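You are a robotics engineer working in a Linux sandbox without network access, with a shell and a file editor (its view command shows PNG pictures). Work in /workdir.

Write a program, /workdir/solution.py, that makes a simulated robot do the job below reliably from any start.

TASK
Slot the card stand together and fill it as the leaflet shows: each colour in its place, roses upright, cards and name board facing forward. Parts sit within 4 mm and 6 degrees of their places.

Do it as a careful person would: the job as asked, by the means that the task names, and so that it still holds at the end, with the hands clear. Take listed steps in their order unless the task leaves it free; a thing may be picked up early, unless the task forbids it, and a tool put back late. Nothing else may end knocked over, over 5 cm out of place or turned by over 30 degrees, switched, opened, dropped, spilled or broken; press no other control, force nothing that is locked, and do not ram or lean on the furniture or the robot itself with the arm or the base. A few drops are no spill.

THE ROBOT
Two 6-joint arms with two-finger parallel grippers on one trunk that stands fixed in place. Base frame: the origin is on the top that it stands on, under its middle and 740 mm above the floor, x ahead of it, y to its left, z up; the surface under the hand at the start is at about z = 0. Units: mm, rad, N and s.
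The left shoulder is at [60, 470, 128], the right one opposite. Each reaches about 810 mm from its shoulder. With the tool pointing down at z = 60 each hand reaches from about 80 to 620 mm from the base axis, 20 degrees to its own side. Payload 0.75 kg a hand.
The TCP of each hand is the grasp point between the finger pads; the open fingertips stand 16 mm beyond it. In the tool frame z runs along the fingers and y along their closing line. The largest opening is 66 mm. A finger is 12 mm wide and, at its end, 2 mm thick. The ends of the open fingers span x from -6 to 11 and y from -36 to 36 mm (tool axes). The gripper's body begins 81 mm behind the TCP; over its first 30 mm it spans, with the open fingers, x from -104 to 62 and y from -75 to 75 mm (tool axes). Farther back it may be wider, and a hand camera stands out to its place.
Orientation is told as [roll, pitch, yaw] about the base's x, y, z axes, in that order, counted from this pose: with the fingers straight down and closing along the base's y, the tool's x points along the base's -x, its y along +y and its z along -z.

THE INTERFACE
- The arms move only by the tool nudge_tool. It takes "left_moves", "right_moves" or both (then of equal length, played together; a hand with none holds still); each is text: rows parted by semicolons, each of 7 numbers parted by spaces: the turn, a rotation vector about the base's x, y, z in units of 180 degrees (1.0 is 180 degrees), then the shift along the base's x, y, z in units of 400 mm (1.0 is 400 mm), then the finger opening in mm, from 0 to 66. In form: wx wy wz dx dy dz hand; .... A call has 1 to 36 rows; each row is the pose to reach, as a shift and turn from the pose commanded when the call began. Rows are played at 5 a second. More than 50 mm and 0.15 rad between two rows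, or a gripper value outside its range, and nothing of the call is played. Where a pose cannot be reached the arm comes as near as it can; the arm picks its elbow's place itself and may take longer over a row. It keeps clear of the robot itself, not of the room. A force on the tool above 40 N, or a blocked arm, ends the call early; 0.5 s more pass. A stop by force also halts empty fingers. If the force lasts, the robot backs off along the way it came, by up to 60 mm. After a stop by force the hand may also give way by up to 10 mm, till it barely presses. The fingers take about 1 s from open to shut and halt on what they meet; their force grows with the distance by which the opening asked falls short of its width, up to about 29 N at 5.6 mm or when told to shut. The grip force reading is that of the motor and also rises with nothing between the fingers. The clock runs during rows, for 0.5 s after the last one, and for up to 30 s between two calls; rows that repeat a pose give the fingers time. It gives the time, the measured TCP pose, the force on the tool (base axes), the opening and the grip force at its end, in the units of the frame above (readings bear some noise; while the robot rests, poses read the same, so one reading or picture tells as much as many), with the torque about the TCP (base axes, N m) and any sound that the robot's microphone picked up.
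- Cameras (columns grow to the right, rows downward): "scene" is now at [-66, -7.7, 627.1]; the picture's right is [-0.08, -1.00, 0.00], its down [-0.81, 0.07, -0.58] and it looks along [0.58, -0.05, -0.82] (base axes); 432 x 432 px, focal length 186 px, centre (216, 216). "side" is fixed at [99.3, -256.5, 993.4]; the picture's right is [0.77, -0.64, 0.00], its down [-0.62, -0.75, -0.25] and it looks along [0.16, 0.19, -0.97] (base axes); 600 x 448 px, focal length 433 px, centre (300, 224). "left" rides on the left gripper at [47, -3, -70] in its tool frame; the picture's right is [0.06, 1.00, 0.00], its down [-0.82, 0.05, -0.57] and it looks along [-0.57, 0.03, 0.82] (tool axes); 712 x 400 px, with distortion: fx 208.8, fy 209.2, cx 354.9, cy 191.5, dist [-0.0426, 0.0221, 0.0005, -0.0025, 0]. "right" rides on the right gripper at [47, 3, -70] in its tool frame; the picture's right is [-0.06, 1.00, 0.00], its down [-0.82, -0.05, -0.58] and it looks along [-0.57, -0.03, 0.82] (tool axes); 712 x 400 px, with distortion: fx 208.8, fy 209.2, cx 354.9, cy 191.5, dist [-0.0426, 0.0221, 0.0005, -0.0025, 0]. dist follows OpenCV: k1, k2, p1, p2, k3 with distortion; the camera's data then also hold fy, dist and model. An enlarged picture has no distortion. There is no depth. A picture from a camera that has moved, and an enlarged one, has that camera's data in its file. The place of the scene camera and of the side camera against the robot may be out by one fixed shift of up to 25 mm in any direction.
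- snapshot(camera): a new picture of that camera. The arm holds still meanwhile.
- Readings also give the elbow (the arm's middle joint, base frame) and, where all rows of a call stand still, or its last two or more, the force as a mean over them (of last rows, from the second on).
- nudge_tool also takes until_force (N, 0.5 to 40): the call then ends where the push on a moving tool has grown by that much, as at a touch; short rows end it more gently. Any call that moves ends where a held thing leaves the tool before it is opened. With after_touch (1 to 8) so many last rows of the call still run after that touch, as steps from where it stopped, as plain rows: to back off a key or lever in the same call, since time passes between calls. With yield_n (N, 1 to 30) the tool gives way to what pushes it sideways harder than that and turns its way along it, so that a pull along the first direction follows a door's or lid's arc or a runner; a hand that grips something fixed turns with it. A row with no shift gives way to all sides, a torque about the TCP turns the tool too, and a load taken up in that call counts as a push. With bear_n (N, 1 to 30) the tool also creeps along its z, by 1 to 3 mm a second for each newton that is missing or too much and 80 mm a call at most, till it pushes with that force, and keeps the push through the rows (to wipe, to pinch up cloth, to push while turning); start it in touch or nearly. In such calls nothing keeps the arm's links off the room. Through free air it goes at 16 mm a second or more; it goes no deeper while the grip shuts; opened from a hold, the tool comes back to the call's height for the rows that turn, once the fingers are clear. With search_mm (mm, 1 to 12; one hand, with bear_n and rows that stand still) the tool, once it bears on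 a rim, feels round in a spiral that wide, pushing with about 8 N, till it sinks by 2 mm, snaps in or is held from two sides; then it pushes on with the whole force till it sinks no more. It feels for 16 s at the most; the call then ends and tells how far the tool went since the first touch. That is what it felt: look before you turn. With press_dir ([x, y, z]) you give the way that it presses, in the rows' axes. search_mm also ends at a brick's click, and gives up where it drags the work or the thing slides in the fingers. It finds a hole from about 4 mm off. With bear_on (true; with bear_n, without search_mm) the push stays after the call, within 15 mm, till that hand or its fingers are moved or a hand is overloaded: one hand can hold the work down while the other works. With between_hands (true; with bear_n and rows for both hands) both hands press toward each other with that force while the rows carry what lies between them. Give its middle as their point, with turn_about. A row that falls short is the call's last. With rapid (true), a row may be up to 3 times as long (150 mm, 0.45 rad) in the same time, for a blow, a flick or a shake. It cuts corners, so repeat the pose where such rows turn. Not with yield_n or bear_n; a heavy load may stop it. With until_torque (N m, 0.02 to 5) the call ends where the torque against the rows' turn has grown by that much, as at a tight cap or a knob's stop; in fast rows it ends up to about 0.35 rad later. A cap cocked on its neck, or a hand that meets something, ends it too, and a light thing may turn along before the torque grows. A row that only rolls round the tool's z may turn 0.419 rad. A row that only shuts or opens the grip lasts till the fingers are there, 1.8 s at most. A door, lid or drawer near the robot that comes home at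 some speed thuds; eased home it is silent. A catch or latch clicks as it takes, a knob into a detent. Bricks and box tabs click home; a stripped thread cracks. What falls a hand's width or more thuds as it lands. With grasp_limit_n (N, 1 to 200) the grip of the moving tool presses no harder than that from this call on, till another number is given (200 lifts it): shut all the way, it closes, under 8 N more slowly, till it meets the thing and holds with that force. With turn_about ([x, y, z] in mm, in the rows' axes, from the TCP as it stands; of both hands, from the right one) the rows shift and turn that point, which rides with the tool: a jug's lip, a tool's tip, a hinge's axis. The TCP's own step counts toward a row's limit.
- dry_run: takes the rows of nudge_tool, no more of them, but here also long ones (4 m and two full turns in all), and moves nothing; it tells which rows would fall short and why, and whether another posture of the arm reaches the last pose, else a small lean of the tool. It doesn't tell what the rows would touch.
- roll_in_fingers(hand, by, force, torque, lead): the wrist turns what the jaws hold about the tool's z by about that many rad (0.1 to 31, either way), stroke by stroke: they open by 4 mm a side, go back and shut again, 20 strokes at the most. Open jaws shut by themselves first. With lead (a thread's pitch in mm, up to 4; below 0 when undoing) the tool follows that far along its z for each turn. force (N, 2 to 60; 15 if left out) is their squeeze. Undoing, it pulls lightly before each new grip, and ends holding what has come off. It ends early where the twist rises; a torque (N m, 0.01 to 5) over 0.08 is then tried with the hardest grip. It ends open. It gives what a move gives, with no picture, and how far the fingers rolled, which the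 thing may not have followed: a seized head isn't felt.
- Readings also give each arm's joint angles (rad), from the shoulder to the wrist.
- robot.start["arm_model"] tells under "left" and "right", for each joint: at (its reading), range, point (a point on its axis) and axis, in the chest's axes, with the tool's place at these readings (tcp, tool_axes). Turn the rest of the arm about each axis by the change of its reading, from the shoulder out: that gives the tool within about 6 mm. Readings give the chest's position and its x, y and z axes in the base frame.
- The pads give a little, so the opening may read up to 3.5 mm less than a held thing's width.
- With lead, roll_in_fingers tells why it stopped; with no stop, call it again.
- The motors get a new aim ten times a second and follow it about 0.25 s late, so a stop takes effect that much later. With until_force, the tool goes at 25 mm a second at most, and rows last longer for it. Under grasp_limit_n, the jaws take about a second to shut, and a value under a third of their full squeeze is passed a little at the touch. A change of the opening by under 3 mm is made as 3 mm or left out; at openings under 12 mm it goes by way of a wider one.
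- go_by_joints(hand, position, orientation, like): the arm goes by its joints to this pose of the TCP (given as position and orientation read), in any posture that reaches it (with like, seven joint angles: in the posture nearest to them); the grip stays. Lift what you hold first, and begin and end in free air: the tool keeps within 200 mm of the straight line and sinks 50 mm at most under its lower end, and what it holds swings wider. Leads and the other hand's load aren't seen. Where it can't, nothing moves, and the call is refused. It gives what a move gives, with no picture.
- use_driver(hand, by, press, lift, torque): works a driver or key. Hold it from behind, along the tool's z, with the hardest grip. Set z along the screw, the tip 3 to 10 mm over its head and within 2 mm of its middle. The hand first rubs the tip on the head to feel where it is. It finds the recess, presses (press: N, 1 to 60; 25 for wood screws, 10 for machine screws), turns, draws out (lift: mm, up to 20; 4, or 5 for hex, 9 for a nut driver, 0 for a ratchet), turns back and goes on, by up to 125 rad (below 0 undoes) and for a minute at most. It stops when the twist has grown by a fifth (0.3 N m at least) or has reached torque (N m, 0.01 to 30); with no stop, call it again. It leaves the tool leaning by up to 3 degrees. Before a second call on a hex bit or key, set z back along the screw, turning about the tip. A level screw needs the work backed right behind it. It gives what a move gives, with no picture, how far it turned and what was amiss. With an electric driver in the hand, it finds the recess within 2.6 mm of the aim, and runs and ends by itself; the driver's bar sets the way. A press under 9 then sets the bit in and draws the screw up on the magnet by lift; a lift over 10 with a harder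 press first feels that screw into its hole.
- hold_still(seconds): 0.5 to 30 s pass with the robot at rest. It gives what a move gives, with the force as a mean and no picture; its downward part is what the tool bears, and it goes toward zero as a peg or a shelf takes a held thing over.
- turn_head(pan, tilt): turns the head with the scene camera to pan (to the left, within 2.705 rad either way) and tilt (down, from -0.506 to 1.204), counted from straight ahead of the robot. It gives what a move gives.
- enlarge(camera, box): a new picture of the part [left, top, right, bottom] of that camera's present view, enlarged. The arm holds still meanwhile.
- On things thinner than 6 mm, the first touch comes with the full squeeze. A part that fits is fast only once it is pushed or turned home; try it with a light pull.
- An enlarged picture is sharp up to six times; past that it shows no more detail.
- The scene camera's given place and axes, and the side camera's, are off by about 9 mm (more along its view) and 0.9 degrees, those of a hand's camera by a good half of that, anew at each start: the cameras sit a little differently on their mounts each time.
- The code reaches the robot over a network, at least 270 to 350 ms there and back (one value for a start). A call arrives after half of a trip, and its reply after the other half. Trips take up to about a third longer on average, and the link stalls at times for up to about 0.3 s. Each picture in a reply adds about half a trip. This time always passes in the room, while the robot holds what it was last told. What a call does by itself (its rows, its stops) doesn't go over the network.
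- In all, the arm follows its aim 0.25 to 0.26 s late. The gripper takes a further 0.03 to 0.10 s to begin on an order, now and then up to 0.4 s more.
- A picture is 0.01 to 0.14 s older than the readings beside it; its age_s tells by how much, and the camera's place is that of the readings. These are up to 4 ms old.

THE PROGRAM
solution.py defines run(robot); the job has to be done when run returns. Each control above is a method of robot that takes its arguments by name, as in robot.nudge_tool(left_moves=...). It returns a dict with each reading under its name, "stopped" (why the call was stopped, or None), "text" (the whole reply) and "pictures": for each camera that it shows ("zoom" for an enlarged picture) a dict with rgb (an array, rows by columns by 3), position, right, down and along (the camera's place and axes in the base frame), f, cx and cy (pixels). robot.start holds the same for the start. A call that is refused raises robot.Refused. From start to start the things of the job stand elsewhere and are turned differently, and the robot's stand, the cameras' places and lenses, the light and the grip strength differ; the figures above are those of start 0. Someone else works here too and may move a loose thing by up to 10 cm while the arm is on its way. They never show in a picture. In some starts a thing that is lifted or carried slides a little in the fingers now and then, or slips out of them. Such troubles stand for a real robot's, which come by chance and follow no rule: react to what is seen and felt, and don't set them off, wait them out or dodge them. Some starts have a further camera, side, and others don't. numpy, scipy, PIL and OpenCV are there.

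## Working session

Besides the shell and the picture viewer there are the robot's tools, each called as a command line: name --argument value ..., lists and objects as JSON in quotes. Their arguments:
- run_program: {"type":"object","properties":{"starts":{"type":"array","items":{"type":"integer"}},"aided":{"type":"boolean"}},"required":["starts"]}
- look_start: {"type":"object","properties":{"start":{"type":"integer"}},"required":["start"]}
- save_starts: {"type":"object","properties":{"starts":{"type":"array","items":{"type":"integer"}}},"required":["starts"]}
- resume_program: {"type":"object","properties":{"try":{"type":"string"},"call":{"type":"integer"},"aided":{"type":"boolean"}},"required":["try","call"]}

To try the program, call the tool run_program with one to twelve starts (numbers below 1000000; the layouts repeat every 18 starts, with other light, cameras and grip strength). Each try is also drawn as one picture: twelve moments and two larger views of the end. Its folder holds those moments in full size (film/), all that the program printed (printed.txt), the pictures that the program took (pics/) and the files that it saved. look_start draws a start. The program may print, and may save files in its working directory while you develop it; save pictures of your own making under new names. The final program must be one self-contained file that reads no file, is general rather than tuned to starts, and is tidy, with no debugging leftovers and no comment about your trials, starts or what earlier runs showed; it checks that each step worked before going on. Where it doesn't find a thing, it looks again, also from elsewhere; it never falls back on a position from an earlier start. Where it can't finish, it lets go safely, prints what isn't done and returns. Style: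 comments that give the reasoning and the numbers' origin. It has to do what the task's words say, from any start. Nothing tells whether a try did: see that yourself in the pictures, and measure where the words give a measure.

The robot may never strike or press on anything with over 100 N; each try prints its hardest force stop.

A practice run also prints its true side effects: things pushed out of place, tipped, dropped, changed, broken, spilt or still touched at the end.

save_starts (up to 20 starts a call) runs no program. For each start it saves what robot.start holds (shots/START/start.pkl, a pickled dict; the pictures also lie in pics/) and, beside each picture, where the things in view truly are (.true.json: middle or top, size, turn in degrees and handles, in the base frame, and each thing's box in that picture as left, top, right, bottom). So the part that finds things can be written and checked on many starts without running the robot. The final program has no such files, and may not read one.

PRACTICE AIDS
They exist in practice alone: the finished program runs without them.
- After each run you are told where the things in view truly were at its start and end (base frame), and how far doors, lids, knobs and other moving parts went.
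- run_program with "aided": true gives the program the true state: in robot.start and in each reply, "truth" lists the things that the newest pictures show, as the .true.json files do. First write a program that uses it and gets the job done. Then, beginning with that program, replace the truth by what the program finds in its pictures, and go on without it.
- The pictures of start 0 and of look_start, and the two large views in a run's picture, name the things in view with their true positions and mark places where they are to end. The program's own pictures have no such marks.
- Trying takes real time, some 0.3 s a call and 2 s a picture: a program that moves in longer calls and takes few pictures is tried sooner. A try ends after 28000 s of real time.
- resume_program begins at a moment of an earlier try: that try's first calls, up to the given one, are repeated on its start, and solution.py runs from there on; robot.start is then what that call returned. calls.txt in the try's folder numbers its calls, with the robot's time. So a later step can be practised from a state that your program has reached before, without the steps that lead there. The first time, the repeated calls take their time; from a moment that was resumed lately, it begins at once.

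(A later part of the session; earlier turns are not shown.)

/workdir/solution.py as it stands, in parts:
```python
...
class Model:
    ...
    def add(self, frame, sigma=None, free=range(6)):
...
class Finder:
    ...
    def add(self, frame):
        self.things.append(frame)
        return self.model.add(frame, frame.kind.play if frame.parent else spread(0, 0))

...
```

View /workdir/runs/039_start148/film.png

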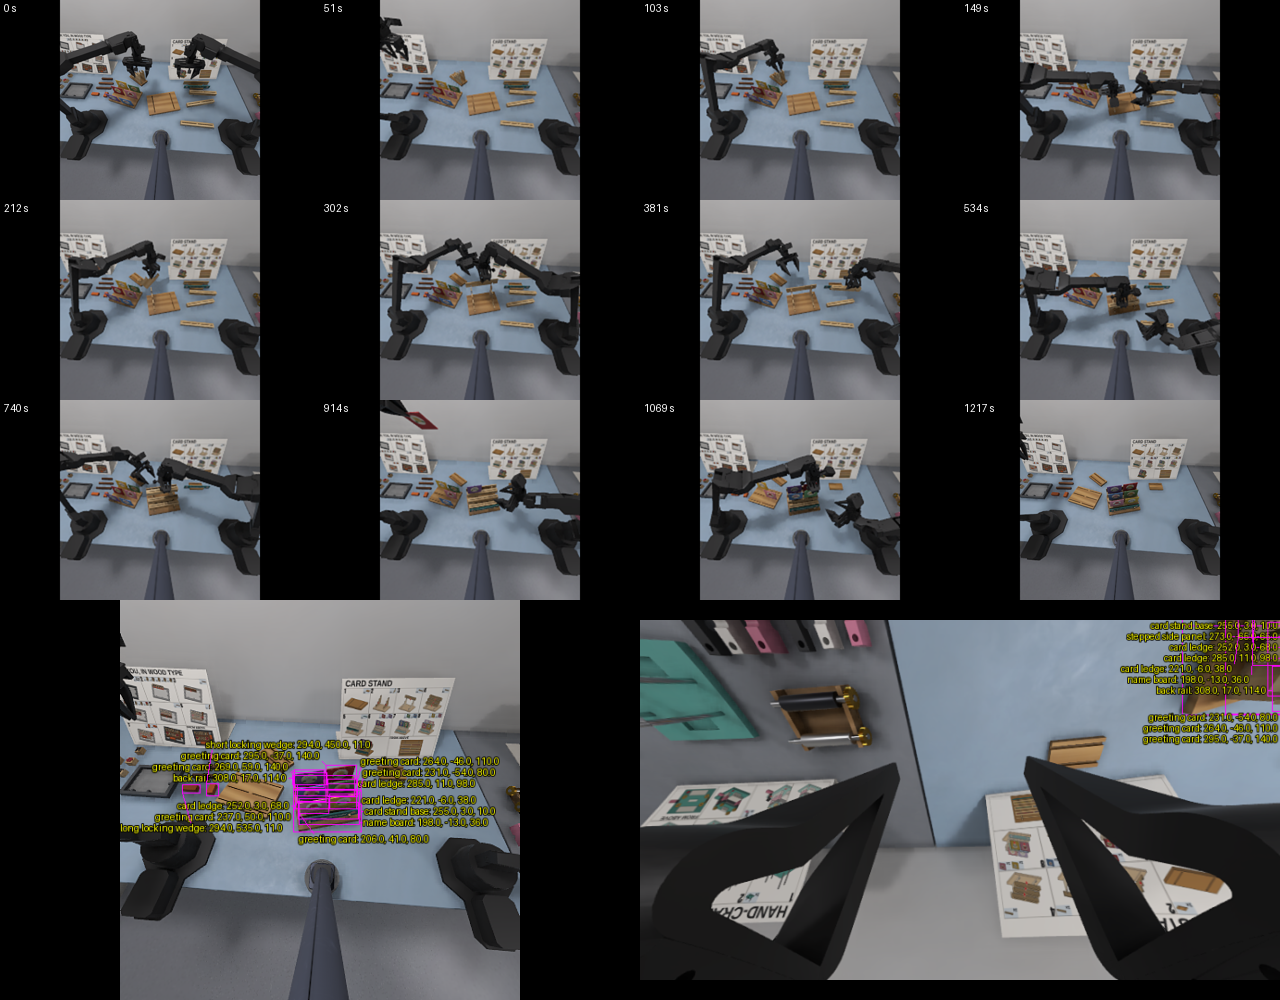

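```bash
mkdir -p /workdir/dev/ends && cd /workdir && cat > dev/ends/039.txt <<'EOF'
144 276,-36,10,-33 217,2,65,147 335,-74,65,147 296,-6,38,-33 259,-61,98,-33 278,-34,68,-33 308,13,36,147 246,-82,114,147 339,-31,80,147 256,23,80,147 322,-59,110,147 238,-5,110,147 303,-86,140,147 219,-31,140,147
145 369,-78,10,-177 299,-82,65,-177 439,-75,65,-177 368,-76,68,3 370,-109,98,3 367,-43,38,3 366,-20,36,-177 371,-134,114,-177 416,-39,80,-177 317,-43,80,-177 418,-71,110,-177 318,-75,110,-177 420,-104,140,-177 319,-108,140,-177
146 284,-82,10,7 353,-74,65,-173 214,-91,65,-173 279,-47,38,-173 283,-80,68,-173 287,-112,98,7 276,-24,36,-173 290,-137,114,-173 328,-38,80,-173 229,-50,80,-173 332,-71,110,-173 233,-83,110,-173 337,-104,140,-173 237,-116,140,-173
147 193,-29,10,-1 263,-31,65,179 123,-28,65,179 194,6,38,179 192,-60,98,179 193,-27,68,-1 194,29,36,179 191,-85,114,179 245,7,80,178 145,9,80,178 244,-25,110,179 143,-23,110,179 242,-59,140,179 143,-56,140,179
148 255,3,10,105 273,-65,65,-75 237,71,65,-75 252,3,68,-75 285,11,98,105 221,-6,38,-75 198,-13,36,-75 308,17,114,-75 206,41,80,-75 231,-54,80,-75 237,50,110,-75 264,-46,110,-75 269,59,140,-75 295,-37,140,-75
149 326,-105,10,-91 328,-35,65,-91 326,-175,65,-91 291,-104,38,89 357,-105,98,89 324,-105,68,-91 268,-104,36,-91 382,-105,114,-91 289,-54,80,-91 288,-154,80,-91 322,-55,110,-91 321,-155,110,-91 355,-55,140,-91 354,-155,140,-91
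150 205,-42,10,-11 136,-29,65,169 273,-55,65,169 205,-40,68,169 199,-72,98,169 211,-7,38,-11 215,16,36,169 194,-97,114,169 261,-15,80,170 163,4,80,169 255,-48,110,169 157,-29,110,169 249,-79,140,169 151,-61,140,169
151 221,91,10,164 289,73,65,-16 154,110,65,-16 229,120,98,-15 212,56,38,-16 221,88,68,165 205,35,36,-15 236,144,114,-15 164,67,80,-16 260,40,80,-16 173,99,110,-15 269,72,110,-15 181,131,140,-15 278,104,140,-15
152 193,-51,10,4 263,-47,65,-176 123,-56,65,-176 193,-48,68,4 195,-81,98,4 190,-16,38,-176 189,7,36,-176 196,-106,114,-176 241,-10,80,-176 140,-17,80,-176 243,-43,110,-176 144,-49,110,-176 244,-76,140,-176 144,-82,140,-176
153 274,-32,10,175 344,-39,65,175 204,-26,65,175 271,-62,98,175 274,-30,68,-5 277,3,38,-5 279,26,36,175 269,-87,114,175 327,1,80,175 228,10,80,175 324,-32,110,175 224,-23,110,175 321,-64,140,175 222,-55,140,175
154 338,-60,10,166 406,-76,65,166 270,-44,65,166 338,-57,68,-14 331,-89,98,-14 346,-25,38,-14 352,-3,36,166 325,-113,114,166 395,-34,80,166 299,-11,80,166 387,-67,110,166 291,-43,110,166 381,-99,140,166 282,-75,140,166
155 236,-3,10,-155 173,-32,65,-155 300,27,65,-155 249,-30,98,25 222,29,38,-155 235,0,68,25 212,50,36,-155 259,-53,114,-155 266,52,80,-155 176,11,80,-155 280,23,110,-155 190,-19,110,-155 294,-6,140,-155 203,-49,140,-155
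EOF
cat > dev/ends/check.py <<'EOF'
import sys, numpy as np
NOM = dict(panel=[(-70,0,65),(70,0,65)], ledge=[(0,-36,38),(0,-3,68),(0,30,98)], board=[(0,-59,36)], rail=[(0,55,114)],
           card=[(s*50.2,y,z) for s in (-1,1) for y,z in ((-36,80),(-3,110),(30,140))])
KINDS = "panel panel ledge ledge ledge board rail card card card card card card".split()
for line in open(sys.argv[1]):
    n, *rows = line.split()
    a = np.array([[float(v) for v in r.split(',')] for r in rows])
    base, parts = a[0], a[1:]
    yaw = np.radians(parts[0,3]); c, s = np.cos(yaw), np.sin(yaw)
    worst, turn, used, side = {}, 0, set(), []
    for k, p in zip(KINDS, parts):
        d = p[:2]-base[:2]; loc = np.array([c*d[0]+s*d[1], -s*d[0]+c*d[1], p[2]])
        e = np.linalg.norm(np.array(NOM[k])-loc, axis=1); used.add((k, e.argmin()))
        worst[k] = max(worst.get(k,0), e.min())
        per = 180 if k in ("ledge","rail") else 360
        turn = max(turn, abs((p[3]-parts[0,3]+per/2) % per - per/2))
        if k == "card": side.append(round(loc[1]-NOM[k][e.argmin()][1],1))
    print(n, "places", len(used), {k: round(float(v),1) for k,v in worst.items()}, "turn", turn, "card dy", [float(v) for v in side])
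EOF
python3 dev/ends/check.py dev/ends/039.txt; ls runs/039_start148/pics | tail -8; ls runs/039_start148/pics | wc -l; grep -n "self.seats = \|def leaflet_steps\|\"purple\"" solution.py
```

```text
144 places 13 {'panel': 0.3, 'ledge': 0.7, 'board': 0.5, 'rail': 0.1, 'card': 3.2} turn 0 card dy [-2.5, -2.6, -2.8, -2.3, -2.8, -3.1]
145 places 13 {'panel': 0.7, 'ledge': 1.3, 'board': 0.9, 'rail': 1.4, 'card': 3.0} turn 0 card dy [-0.5, -1.7, -1.4, -2.7, -1.4, -2.7]
146 places 13 {'panel': 0.7, 'ledge': 1.2, 'board': 1.0, 'rail': 0.8, 'card': 2.6} turn 0 card dy [-2.3, -2.5, -2.1, -2.2, -1.7, -2.0]
147 places 13 {'panel': 0.8, 'ledge': 1.1, 'board': 1.0, 'rail': 1.4, 'card': 2.2} turn 1.0 card dy [-0.9, -1.2, -1.9, -2.1, -0.9, -2.1]
148 places 13 {'panel': 0.4, 'ledge': 1.0, 'board': 0.7, 'rail': 0.3, 'card': 2.4} turn 0 card dy [-1.5, -1.9, -2.2, -1.0, -2.0, -1.7]
149 places 13 {'panel': 1.2, 'ledge': 1.1, 'board': 1.0, 'rail': 1.4, 'card': 1.9} turn 0 card dy [-1.9, -1.1, -1.9, -1.1, -1.9, -1.1]
150 places 13 {'panel': 0.8, 'ledge': 1.1, 'board': 1.3, 'rail': 1.1, 'card': 2.1} turn 1.0 card dy [-1.2, -1.1, -0.7, -0.6, -2.1, -1.0]
151 places 13 {'panel': 1.5, 'ledge': 1.0, 'board': 0.8, 'rail': 0.2, 'card': 3.4} turn 1.0 card dy [-2.8, -2.3, -2.5, -2.0, -2.6, -1.8]
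152 places 13 {'panel': 0.9, 'ledge': 1.0, 'board': 0.9, 'rail': 0.8, 'card': 2.8} turn 0 card dy [-1.6, -1.6, -1.5, -2.4, -1.5, -2.5]
153 places 13 {'panel': 0.9, 'ledge': 1.0, 'board': 0.8, 'rail': 0.3, 'card': 2.6} turn 0 card dy [-1.5, -1.8, -1.4, -1.6, -2.2, -2.6]
154 places 13 {'panel': 0.9, 'ledge': 0.7, 'board': 0.4, 'rail': 0.5, 'card': 3.2} turn 0 card dy [-3.0, -2.1, -2.1, -2.1, -2.6, -1.9]
155 places 13 {'panel': 0.7, 'ledge': 1.4, 'board': 1.0, 'rail': 0.3, 'card': 3.0} turn 0 card dy [-1.2, -2.0, -2.0, -1.9, -2.8, -2.3]
731_zoom.json
731_zoom.png
732_zoom.json
732_zoom.png
733_zoom.json
733_zoom.png
738_zoom.json
738_zoom.png
692
348:CARD_COLOURS = {"purple": (128, 108, 185), "red": (165, 60, 62), "blue": (100, 145, 205),
1903:CARD_ORDER = ("purple", "red", "blue", "green", "pink", "yellow")
1941:        self.seats = []
2547:        self.seats = seats_of(self.kit)
```

```bash
cd /workdir && sed -n 2440,2595p solution.py
```

```text
        self.lose(part)
        for reach, elevation in ((100, 25), (100, 50), (220, 35), (450, 15)):
            views = self.views_of(box(-1, 1, -1, 1, 0, 1) * (reach + 50, reach + 50, 100) + centre, elevation)
            model.fit(views, others)
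            lost = model.state()
            if model.best_of(functools.partial(fitted, *place, part.kind.play + spread(1.5, 1))
                             for place in (part.home, (self.base, seat.local))) > 0.62:
                part.fallen = False
                return
            model.restore(lost)
            guesses = resting_poses(model, views, part, self.planner.obstacles(part), centre, reach, 6)
            if model.best_of(functools.partial(fitted, None, guess, spread(4, 4)) for guess in guesses) > 0.3:
                views = self.views_of(part.corners, 35)
                model.loosen(part, spread(2, 2), pose(part.shape.middle))
                if self.kit.orient(views, part) > 0.55:
                    return
            self.lose(part)
        raise Failed(f"the {part.name} is not to be found")

    def find_edge(self):
        """Where the blue table gives way to the grey floor behind the robot."""
        self.park()
        strip = np.moveaxis(np.mgrid[-220:0, -300:301:20, 0:1][..., 0], 0, -1)
        view = self.cell.picture(self.cell.scene, strip.reshape(-1, 3))
        seen = view.colours(view.pixels(strip))
        blueness = np.median(seen[..., 2] / (seen[..., 0] + 1), axis=1)
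        steps = blueness[8:] - blueness[:-8]
        if steps.max() < 0.1:
            raise Failed("the table's edge does not show")
        self.planner.edge = strip[steps.argmax() + 4, 0, 0]

    def drag(self, part):
        if part.shape is CARD:
            self.find_edge()
        arm, tools = self.planner.dragging(part)
        self.make_way(arm, tools)
        arm.opening = 0
        self.go(arm, arm.posture(backed(tools[0], APPROACH)))
        self.cell.line(arm, backed(tools[0], DIP))
        arm.learn_sag(0.7)
        self.doubtful[part] = part.middle + (tools[-1] - tools[0])[:3, 3]
        # At 1.8 N/mm, the arm presses with about 8 N.
        tools = [backed(tools[0], DIP), *shifted(tools, -4.5 * UP), shifted(tools[-1], 45 * UP)]
        course = [tool for a, b in zip(tools, tools[1:]) for tool in spaced(a, b, 7, 0.1)]
        self.cell.follow(arm, arm.posture(np.array(course)))
        raise Failed(f"the {part.name} had to be drawn out")

    def pick_up(self, part):
        """Take a fallen part, and turn it to the scene camera until it is clear which way round it is."""
        if not self.holder_of(part):
            arm, grasp = self.planner.rescue(part) or self.drag(part)
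            self.take(arm, part, grasp)
        arm = self.holder_of(part)
        self.go(self.cell.other(arm), parked(self.cell.other(arm)))
        for _ in range(3):
            self.go(arm, self.planner.display(arm))
            views = [self.cell.picture(camera, part.corners) for camera in (self.cell.scene, arm.camera)]
            self.unsettle([part])
            self.fit_part(views, part, [])
            self.unsettle([part])
            share = self.kit.orient(views, part)
            # A plain back does not tell which way up the print is.
            if share > 0.5 and (part not in self.prints or (inv(part.world) @ self.cell.scene.world)[1, 3] < 0):
                part.fallen = False
                return
        raise Failed(f"it does not show which way round the {part.name} is")

    def set_down(self, arm):
        part, tool = arm.held, self.planner.free_spot(arm)
        self.go(arm, arm.posture(shifted(tool, UP * 50)))
        self.cell.line(arm, tool, 8)
        self.lose(part)
        self.let_go(arm)
        raise Failed(f"the {part.name} had to be put down")

    def recover(self):
        """Draw back, and see afresh where everything is."""
        for arm in sorted(self.arms, key=lambda arm: arm.held is not None):
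            self.withdraw(arm)
        self.cell.anchor()
        if not self.seats:
            return
        for root in self.search():
            if isinstance(root, Part):
                self.doubtful.setdefault(root, root.middle)
        for part in list(self.doubtful):
            seat = min((seat for seat in self.seats if part in seat.parts and seat.part in (part, None)),
                       key=lambda seat: seat.part is None)
            if self.holder_of(part):
                part.fallen |= self.setbacks > 2
            else:
                self.seek(part, seat)
                bears = any(other.part and seat in other.supports for other in self.seats)
                standing = part.parent is self.base and all(support.part for support in seat.supports)
                seat.part = part if standing and (bears or self.seated(seat, part)) else None
            del self.doubtful[part]

    # ---- the whole ----

    def prepare(self):
        missing = self.search()
        if missing:
            raise Failed("not found: " + ", ".join(root.name for root in missing))
        self.planner.mark_neighbours()
        for arm in self.arms:
            self.calibrate(arm)
        self.seats = seats_of(self.kit)
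        self.choose_front()

    def step(self):
        """Do the next thing, and tell whether that was the last."""
        holder, empty = self.cell.holder, [seat for seat in self.seats if seat.part is None]
        if not self.seats:
            self.prepare()
        elif empty:
            # A part that is in hand goes in before an earlier step is put right, if it can.
            self.fill(min(empty, key=lambda seat: not (holder and holder.held in seat.parts
                                                       and all(support.part for support in seat.supports))))
        else:
            self.park()
            stand = self.kit.group(self.base)
            view = self.cell.picture(self.cell.scene, np.concatenate([body.corners for body in stand]))
            self.check_stand(self.model.fit([view], stand))
            return True
        return False

    def work(self):
        self.cell.anchor()
        # 13 steps leave room for as many setbacks again and more.
        for _ in range(40):
            try:
                self.planner.variety = 0.5 * max(self.setbacks - 1, 0)
                if self.setbacks:
                    self.recover()
                if self.step():
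                    return
                self.setbacks = 0
            except self.troubles as trouble:
                print("Setback:", trouble)
                self.setbacks += 1
                if self.setbacks > 7:
                    break
        self.give_up()

    def give_up(self):
        for action in (*(functools.partial(self.withdraw, arm) for arm in self.arms),
                       lambda: self.cell.holder and self.set_down(self.cell.holder), self.park):
            with contextlib.suppress(*self.troubles):
                action()
        print("Not done:", ", ".join(seat.name for seat in self.seats if seat.part is None)
              or ("the last check" if self.seats else "any of the steps"))


def run(robot):
    Job(robot).work()
```

```bash
cd /workdir && cat > dev/ends/last.py <<'EOF'
import sys, glob, cv2, numpy as np
tiles = []
for d in sorted(glob.glob(f"runs/{sys.argv[1]}_*")):
    f = sorted(glob.glob(d + "/pics/*_zoom.png"), key=lambda p: int(p.split("/")[-1].split("_")[0]))[-1]
    im = cv2.resize(cv2.imread(f), (400, 400), interpolation=cv2.INTER_AREA)
    cv2.putText(im, d.split("start")[-1], (5, 25), 0, 0.8, (0, 255, 255), 2)
    tiles.append(im)
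while len(tiles) % 4: tiles.append(np.zeros_like(tiles[0]))
cv2.imwrite("/tmp/v.png", np.vstack([np.hstack(tiles[i:i+4]) for i in range(0, len(tiles), 4)]))
EOF
python3 dev/ends/last.py 039
python3 - <<'EOF'
import numpy as np
for line in open('/workdir/dev/ends/039.txt'):
    n,*rows=line.split(); a=np.array([[float(v) for v in r.split(',')] for r in rows])
    y=np.radians(a[1,3]); d=a[8:,:2]-a[0,:2]
    print(n,[("L" if np.cos(y)*p[0]+np.sin(y)*p[1]<0 else "R")+str(int(z)) for p,z in zip(d,a[8:,2])])
EOF
```

```text
144 ['L80', 'R80', 'L110', 'R110', 'L140', 'R140']
145 ['L80', 'R80', 'L110', 'R110', 'L140', 'R140']
146 ['L80', 'R80', 'L110', 'R110', 'L140', 'R140']
147 ['L80', 'R80', 'L110', 'R110', 'L140', 'R140']
148 ['L80', 'R80', 'L110', 'R110', 'L140', 'R140']
149 ['L80', 'R80', 'L110', 'R110', 'L140', 'R140']
150 ['L80', 'R80', 'L110', 'R110', 'L140', 'R140']
151 ['L80', 'R80', 'L110', 'R110', 'L140', 'R140']
152 ['L80', 'R80', 'L110', 'R110', 'L140', 'R140']
153 ['L80', 'R80', 'L110', 'R110', 'L140', 'R140']
154 ['L80', 'R80', 'L110', 'R110', 'L140', 'R140']
155 ['L80', 'R80', 'L110', 'R110', 'L140', 'R140']
```

View /tmp/v.png

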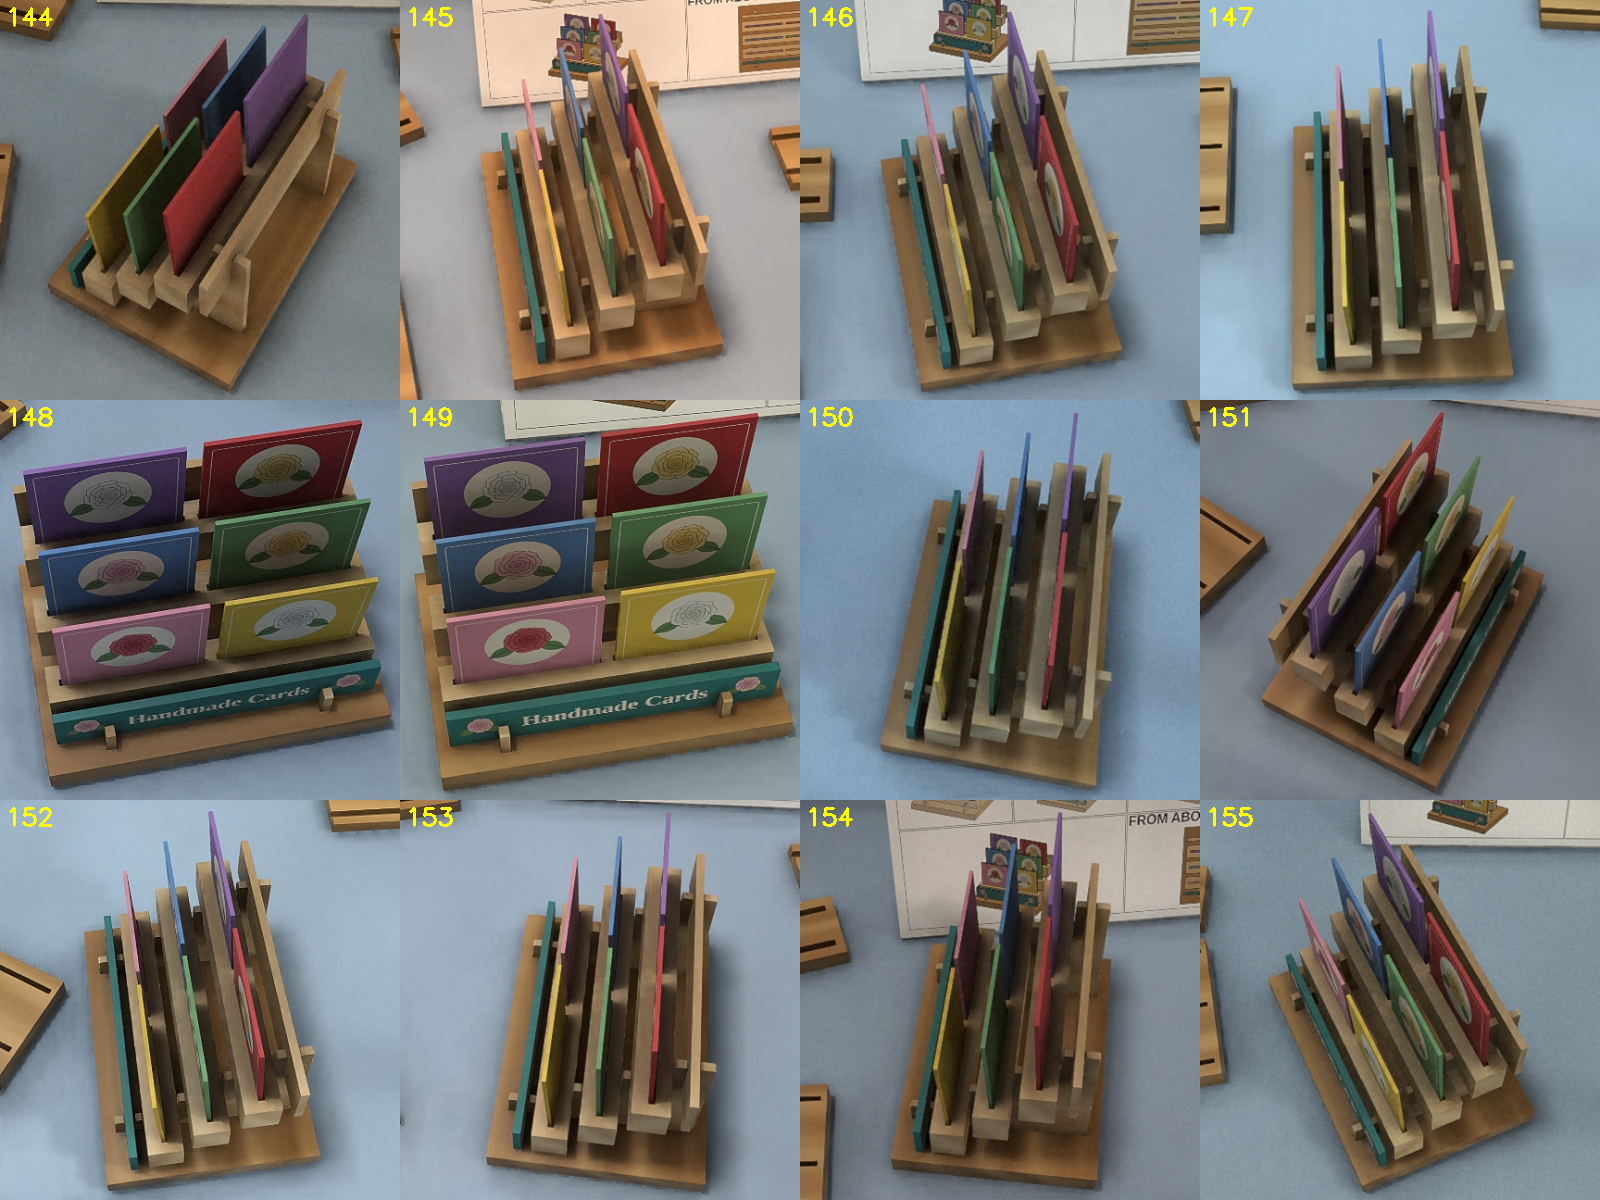

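```bash
cd /workdir && cp solution.py bak/solution_final_039.py; grep -v "^[0-9]* [0-9.]* s [a-z_]*$" runs/039_start148/calls.txt | head; ls runs/039_start148/film runs/039_start151/film runs/039_start153/film | tr '\n' ' '; echo; cat runs/039_start148/pics/$(ls runs/039_start148/pics | grep json | head -1) | head -c 600; echo; grep -n "is not where it was\|a pose was out of reach" -B8 solution.py | sed -n 1,70p
```

```text
runs/039_start148/film: 00_0s.png 01_51s.png 02_103s.png 03_149s.png 04_212s.png 05_302s.png 06_381s.png 07_534s.png 08_740s.png 09_914s.png 10_1069s.png 11_1217s.png  runs/039_start151/film: 00_0s.png 01_54s.png 02_111s.png 03_139s.png 04_197s.png 05_285s.png 06_400s.png 07_560s.png 08_774s.png 09_910s.png 10_1069s.png 11_1222s.png  runs/039_start153/film: 00_0s.png 01_57s.png 02_83s.png 03_143s.png 04_209s.png 05_264s.png 06_370s.png 07_461s.png 08_639s.png 09_876s.png 10_978s.png 11_1133s.png 
{"position": [274.1, 143.5, 284.8], "right": [-0.0553, 0.9984, 0.0113], "down": [0.8233, 0.0391, 0.5663], "along": [0.5649, 0.0405, -0.8241], "f": 208.8, "cx": 354.9, "cy": 191.5, "fy": 209.2, "dist": [-0.0426, 0.0221, 0.0005, -0.0025, 0], "model": "radial", "age_s": 0.04}
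998-            batch = aims[first:first + 20]
999-            reply = self.robot.nudge_tool(**{arm.name + "_moves": arm.rows(batch)})
1000-            arm.aim = batch[-1]
1001-            for each in self.arms:
1002-                each.read(reply)
1003-            if reply["stopped"] or "out of reach" in reply["text"]:
1004-                # The call has ended early, with the command within about a centimetre of the reading.
1005-                arm.aim_at_reading()
1006:                raise Failed(reply["stopped"] or "a pose was out of reach")
--
2181-        before, held = self.model.state(), self.holder_of(part)
2182-        group = [part] if held else self.kit.group(part.chain()[-1])
2183-        views = [self.cell.picture(arm.camera, points) for points in (None, part.corners)]
2184-        quality = self.fit_part(views, part, self.near(part))
2185-        # A thing that was moved along its length still matches in part. After a fresh search, less will do.
2186-        least = 0.5 if self.setbacks or held or part.fallen else 0.75 if part.parent is None else 0.62
2187-        if quality[part][0] < 0.4 or matching(quality, [body for body in group if body in quality]) < least:
2188-            self.model.restore(before)
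2189:            self.miss(part, "is not where it was")
--
2370-        """The task allows 4 mm and 6 degrees; the pictures tell to within about 1 mm."""
2371-        feet = apply(inv(self.place_of(seat)) @ part.world, part.kind.feet) - part.kind.feet
2372-        askew = angle_between(self.base.world @ seat.local, part.world)
2373-        return np.linalg.norm(feet, axis=1).max() < 3 and askew < 5.5 * DEG
2374-
2375-    def check_stand(self, quality):
2376-        """A part that is in full view shows more than a seventh of its edges, however faint they are."""
2377-        if matching(quality, self.kit.group(self.base)) < 0.5:
2378:            raise Failed("the stand is not where it was")
```

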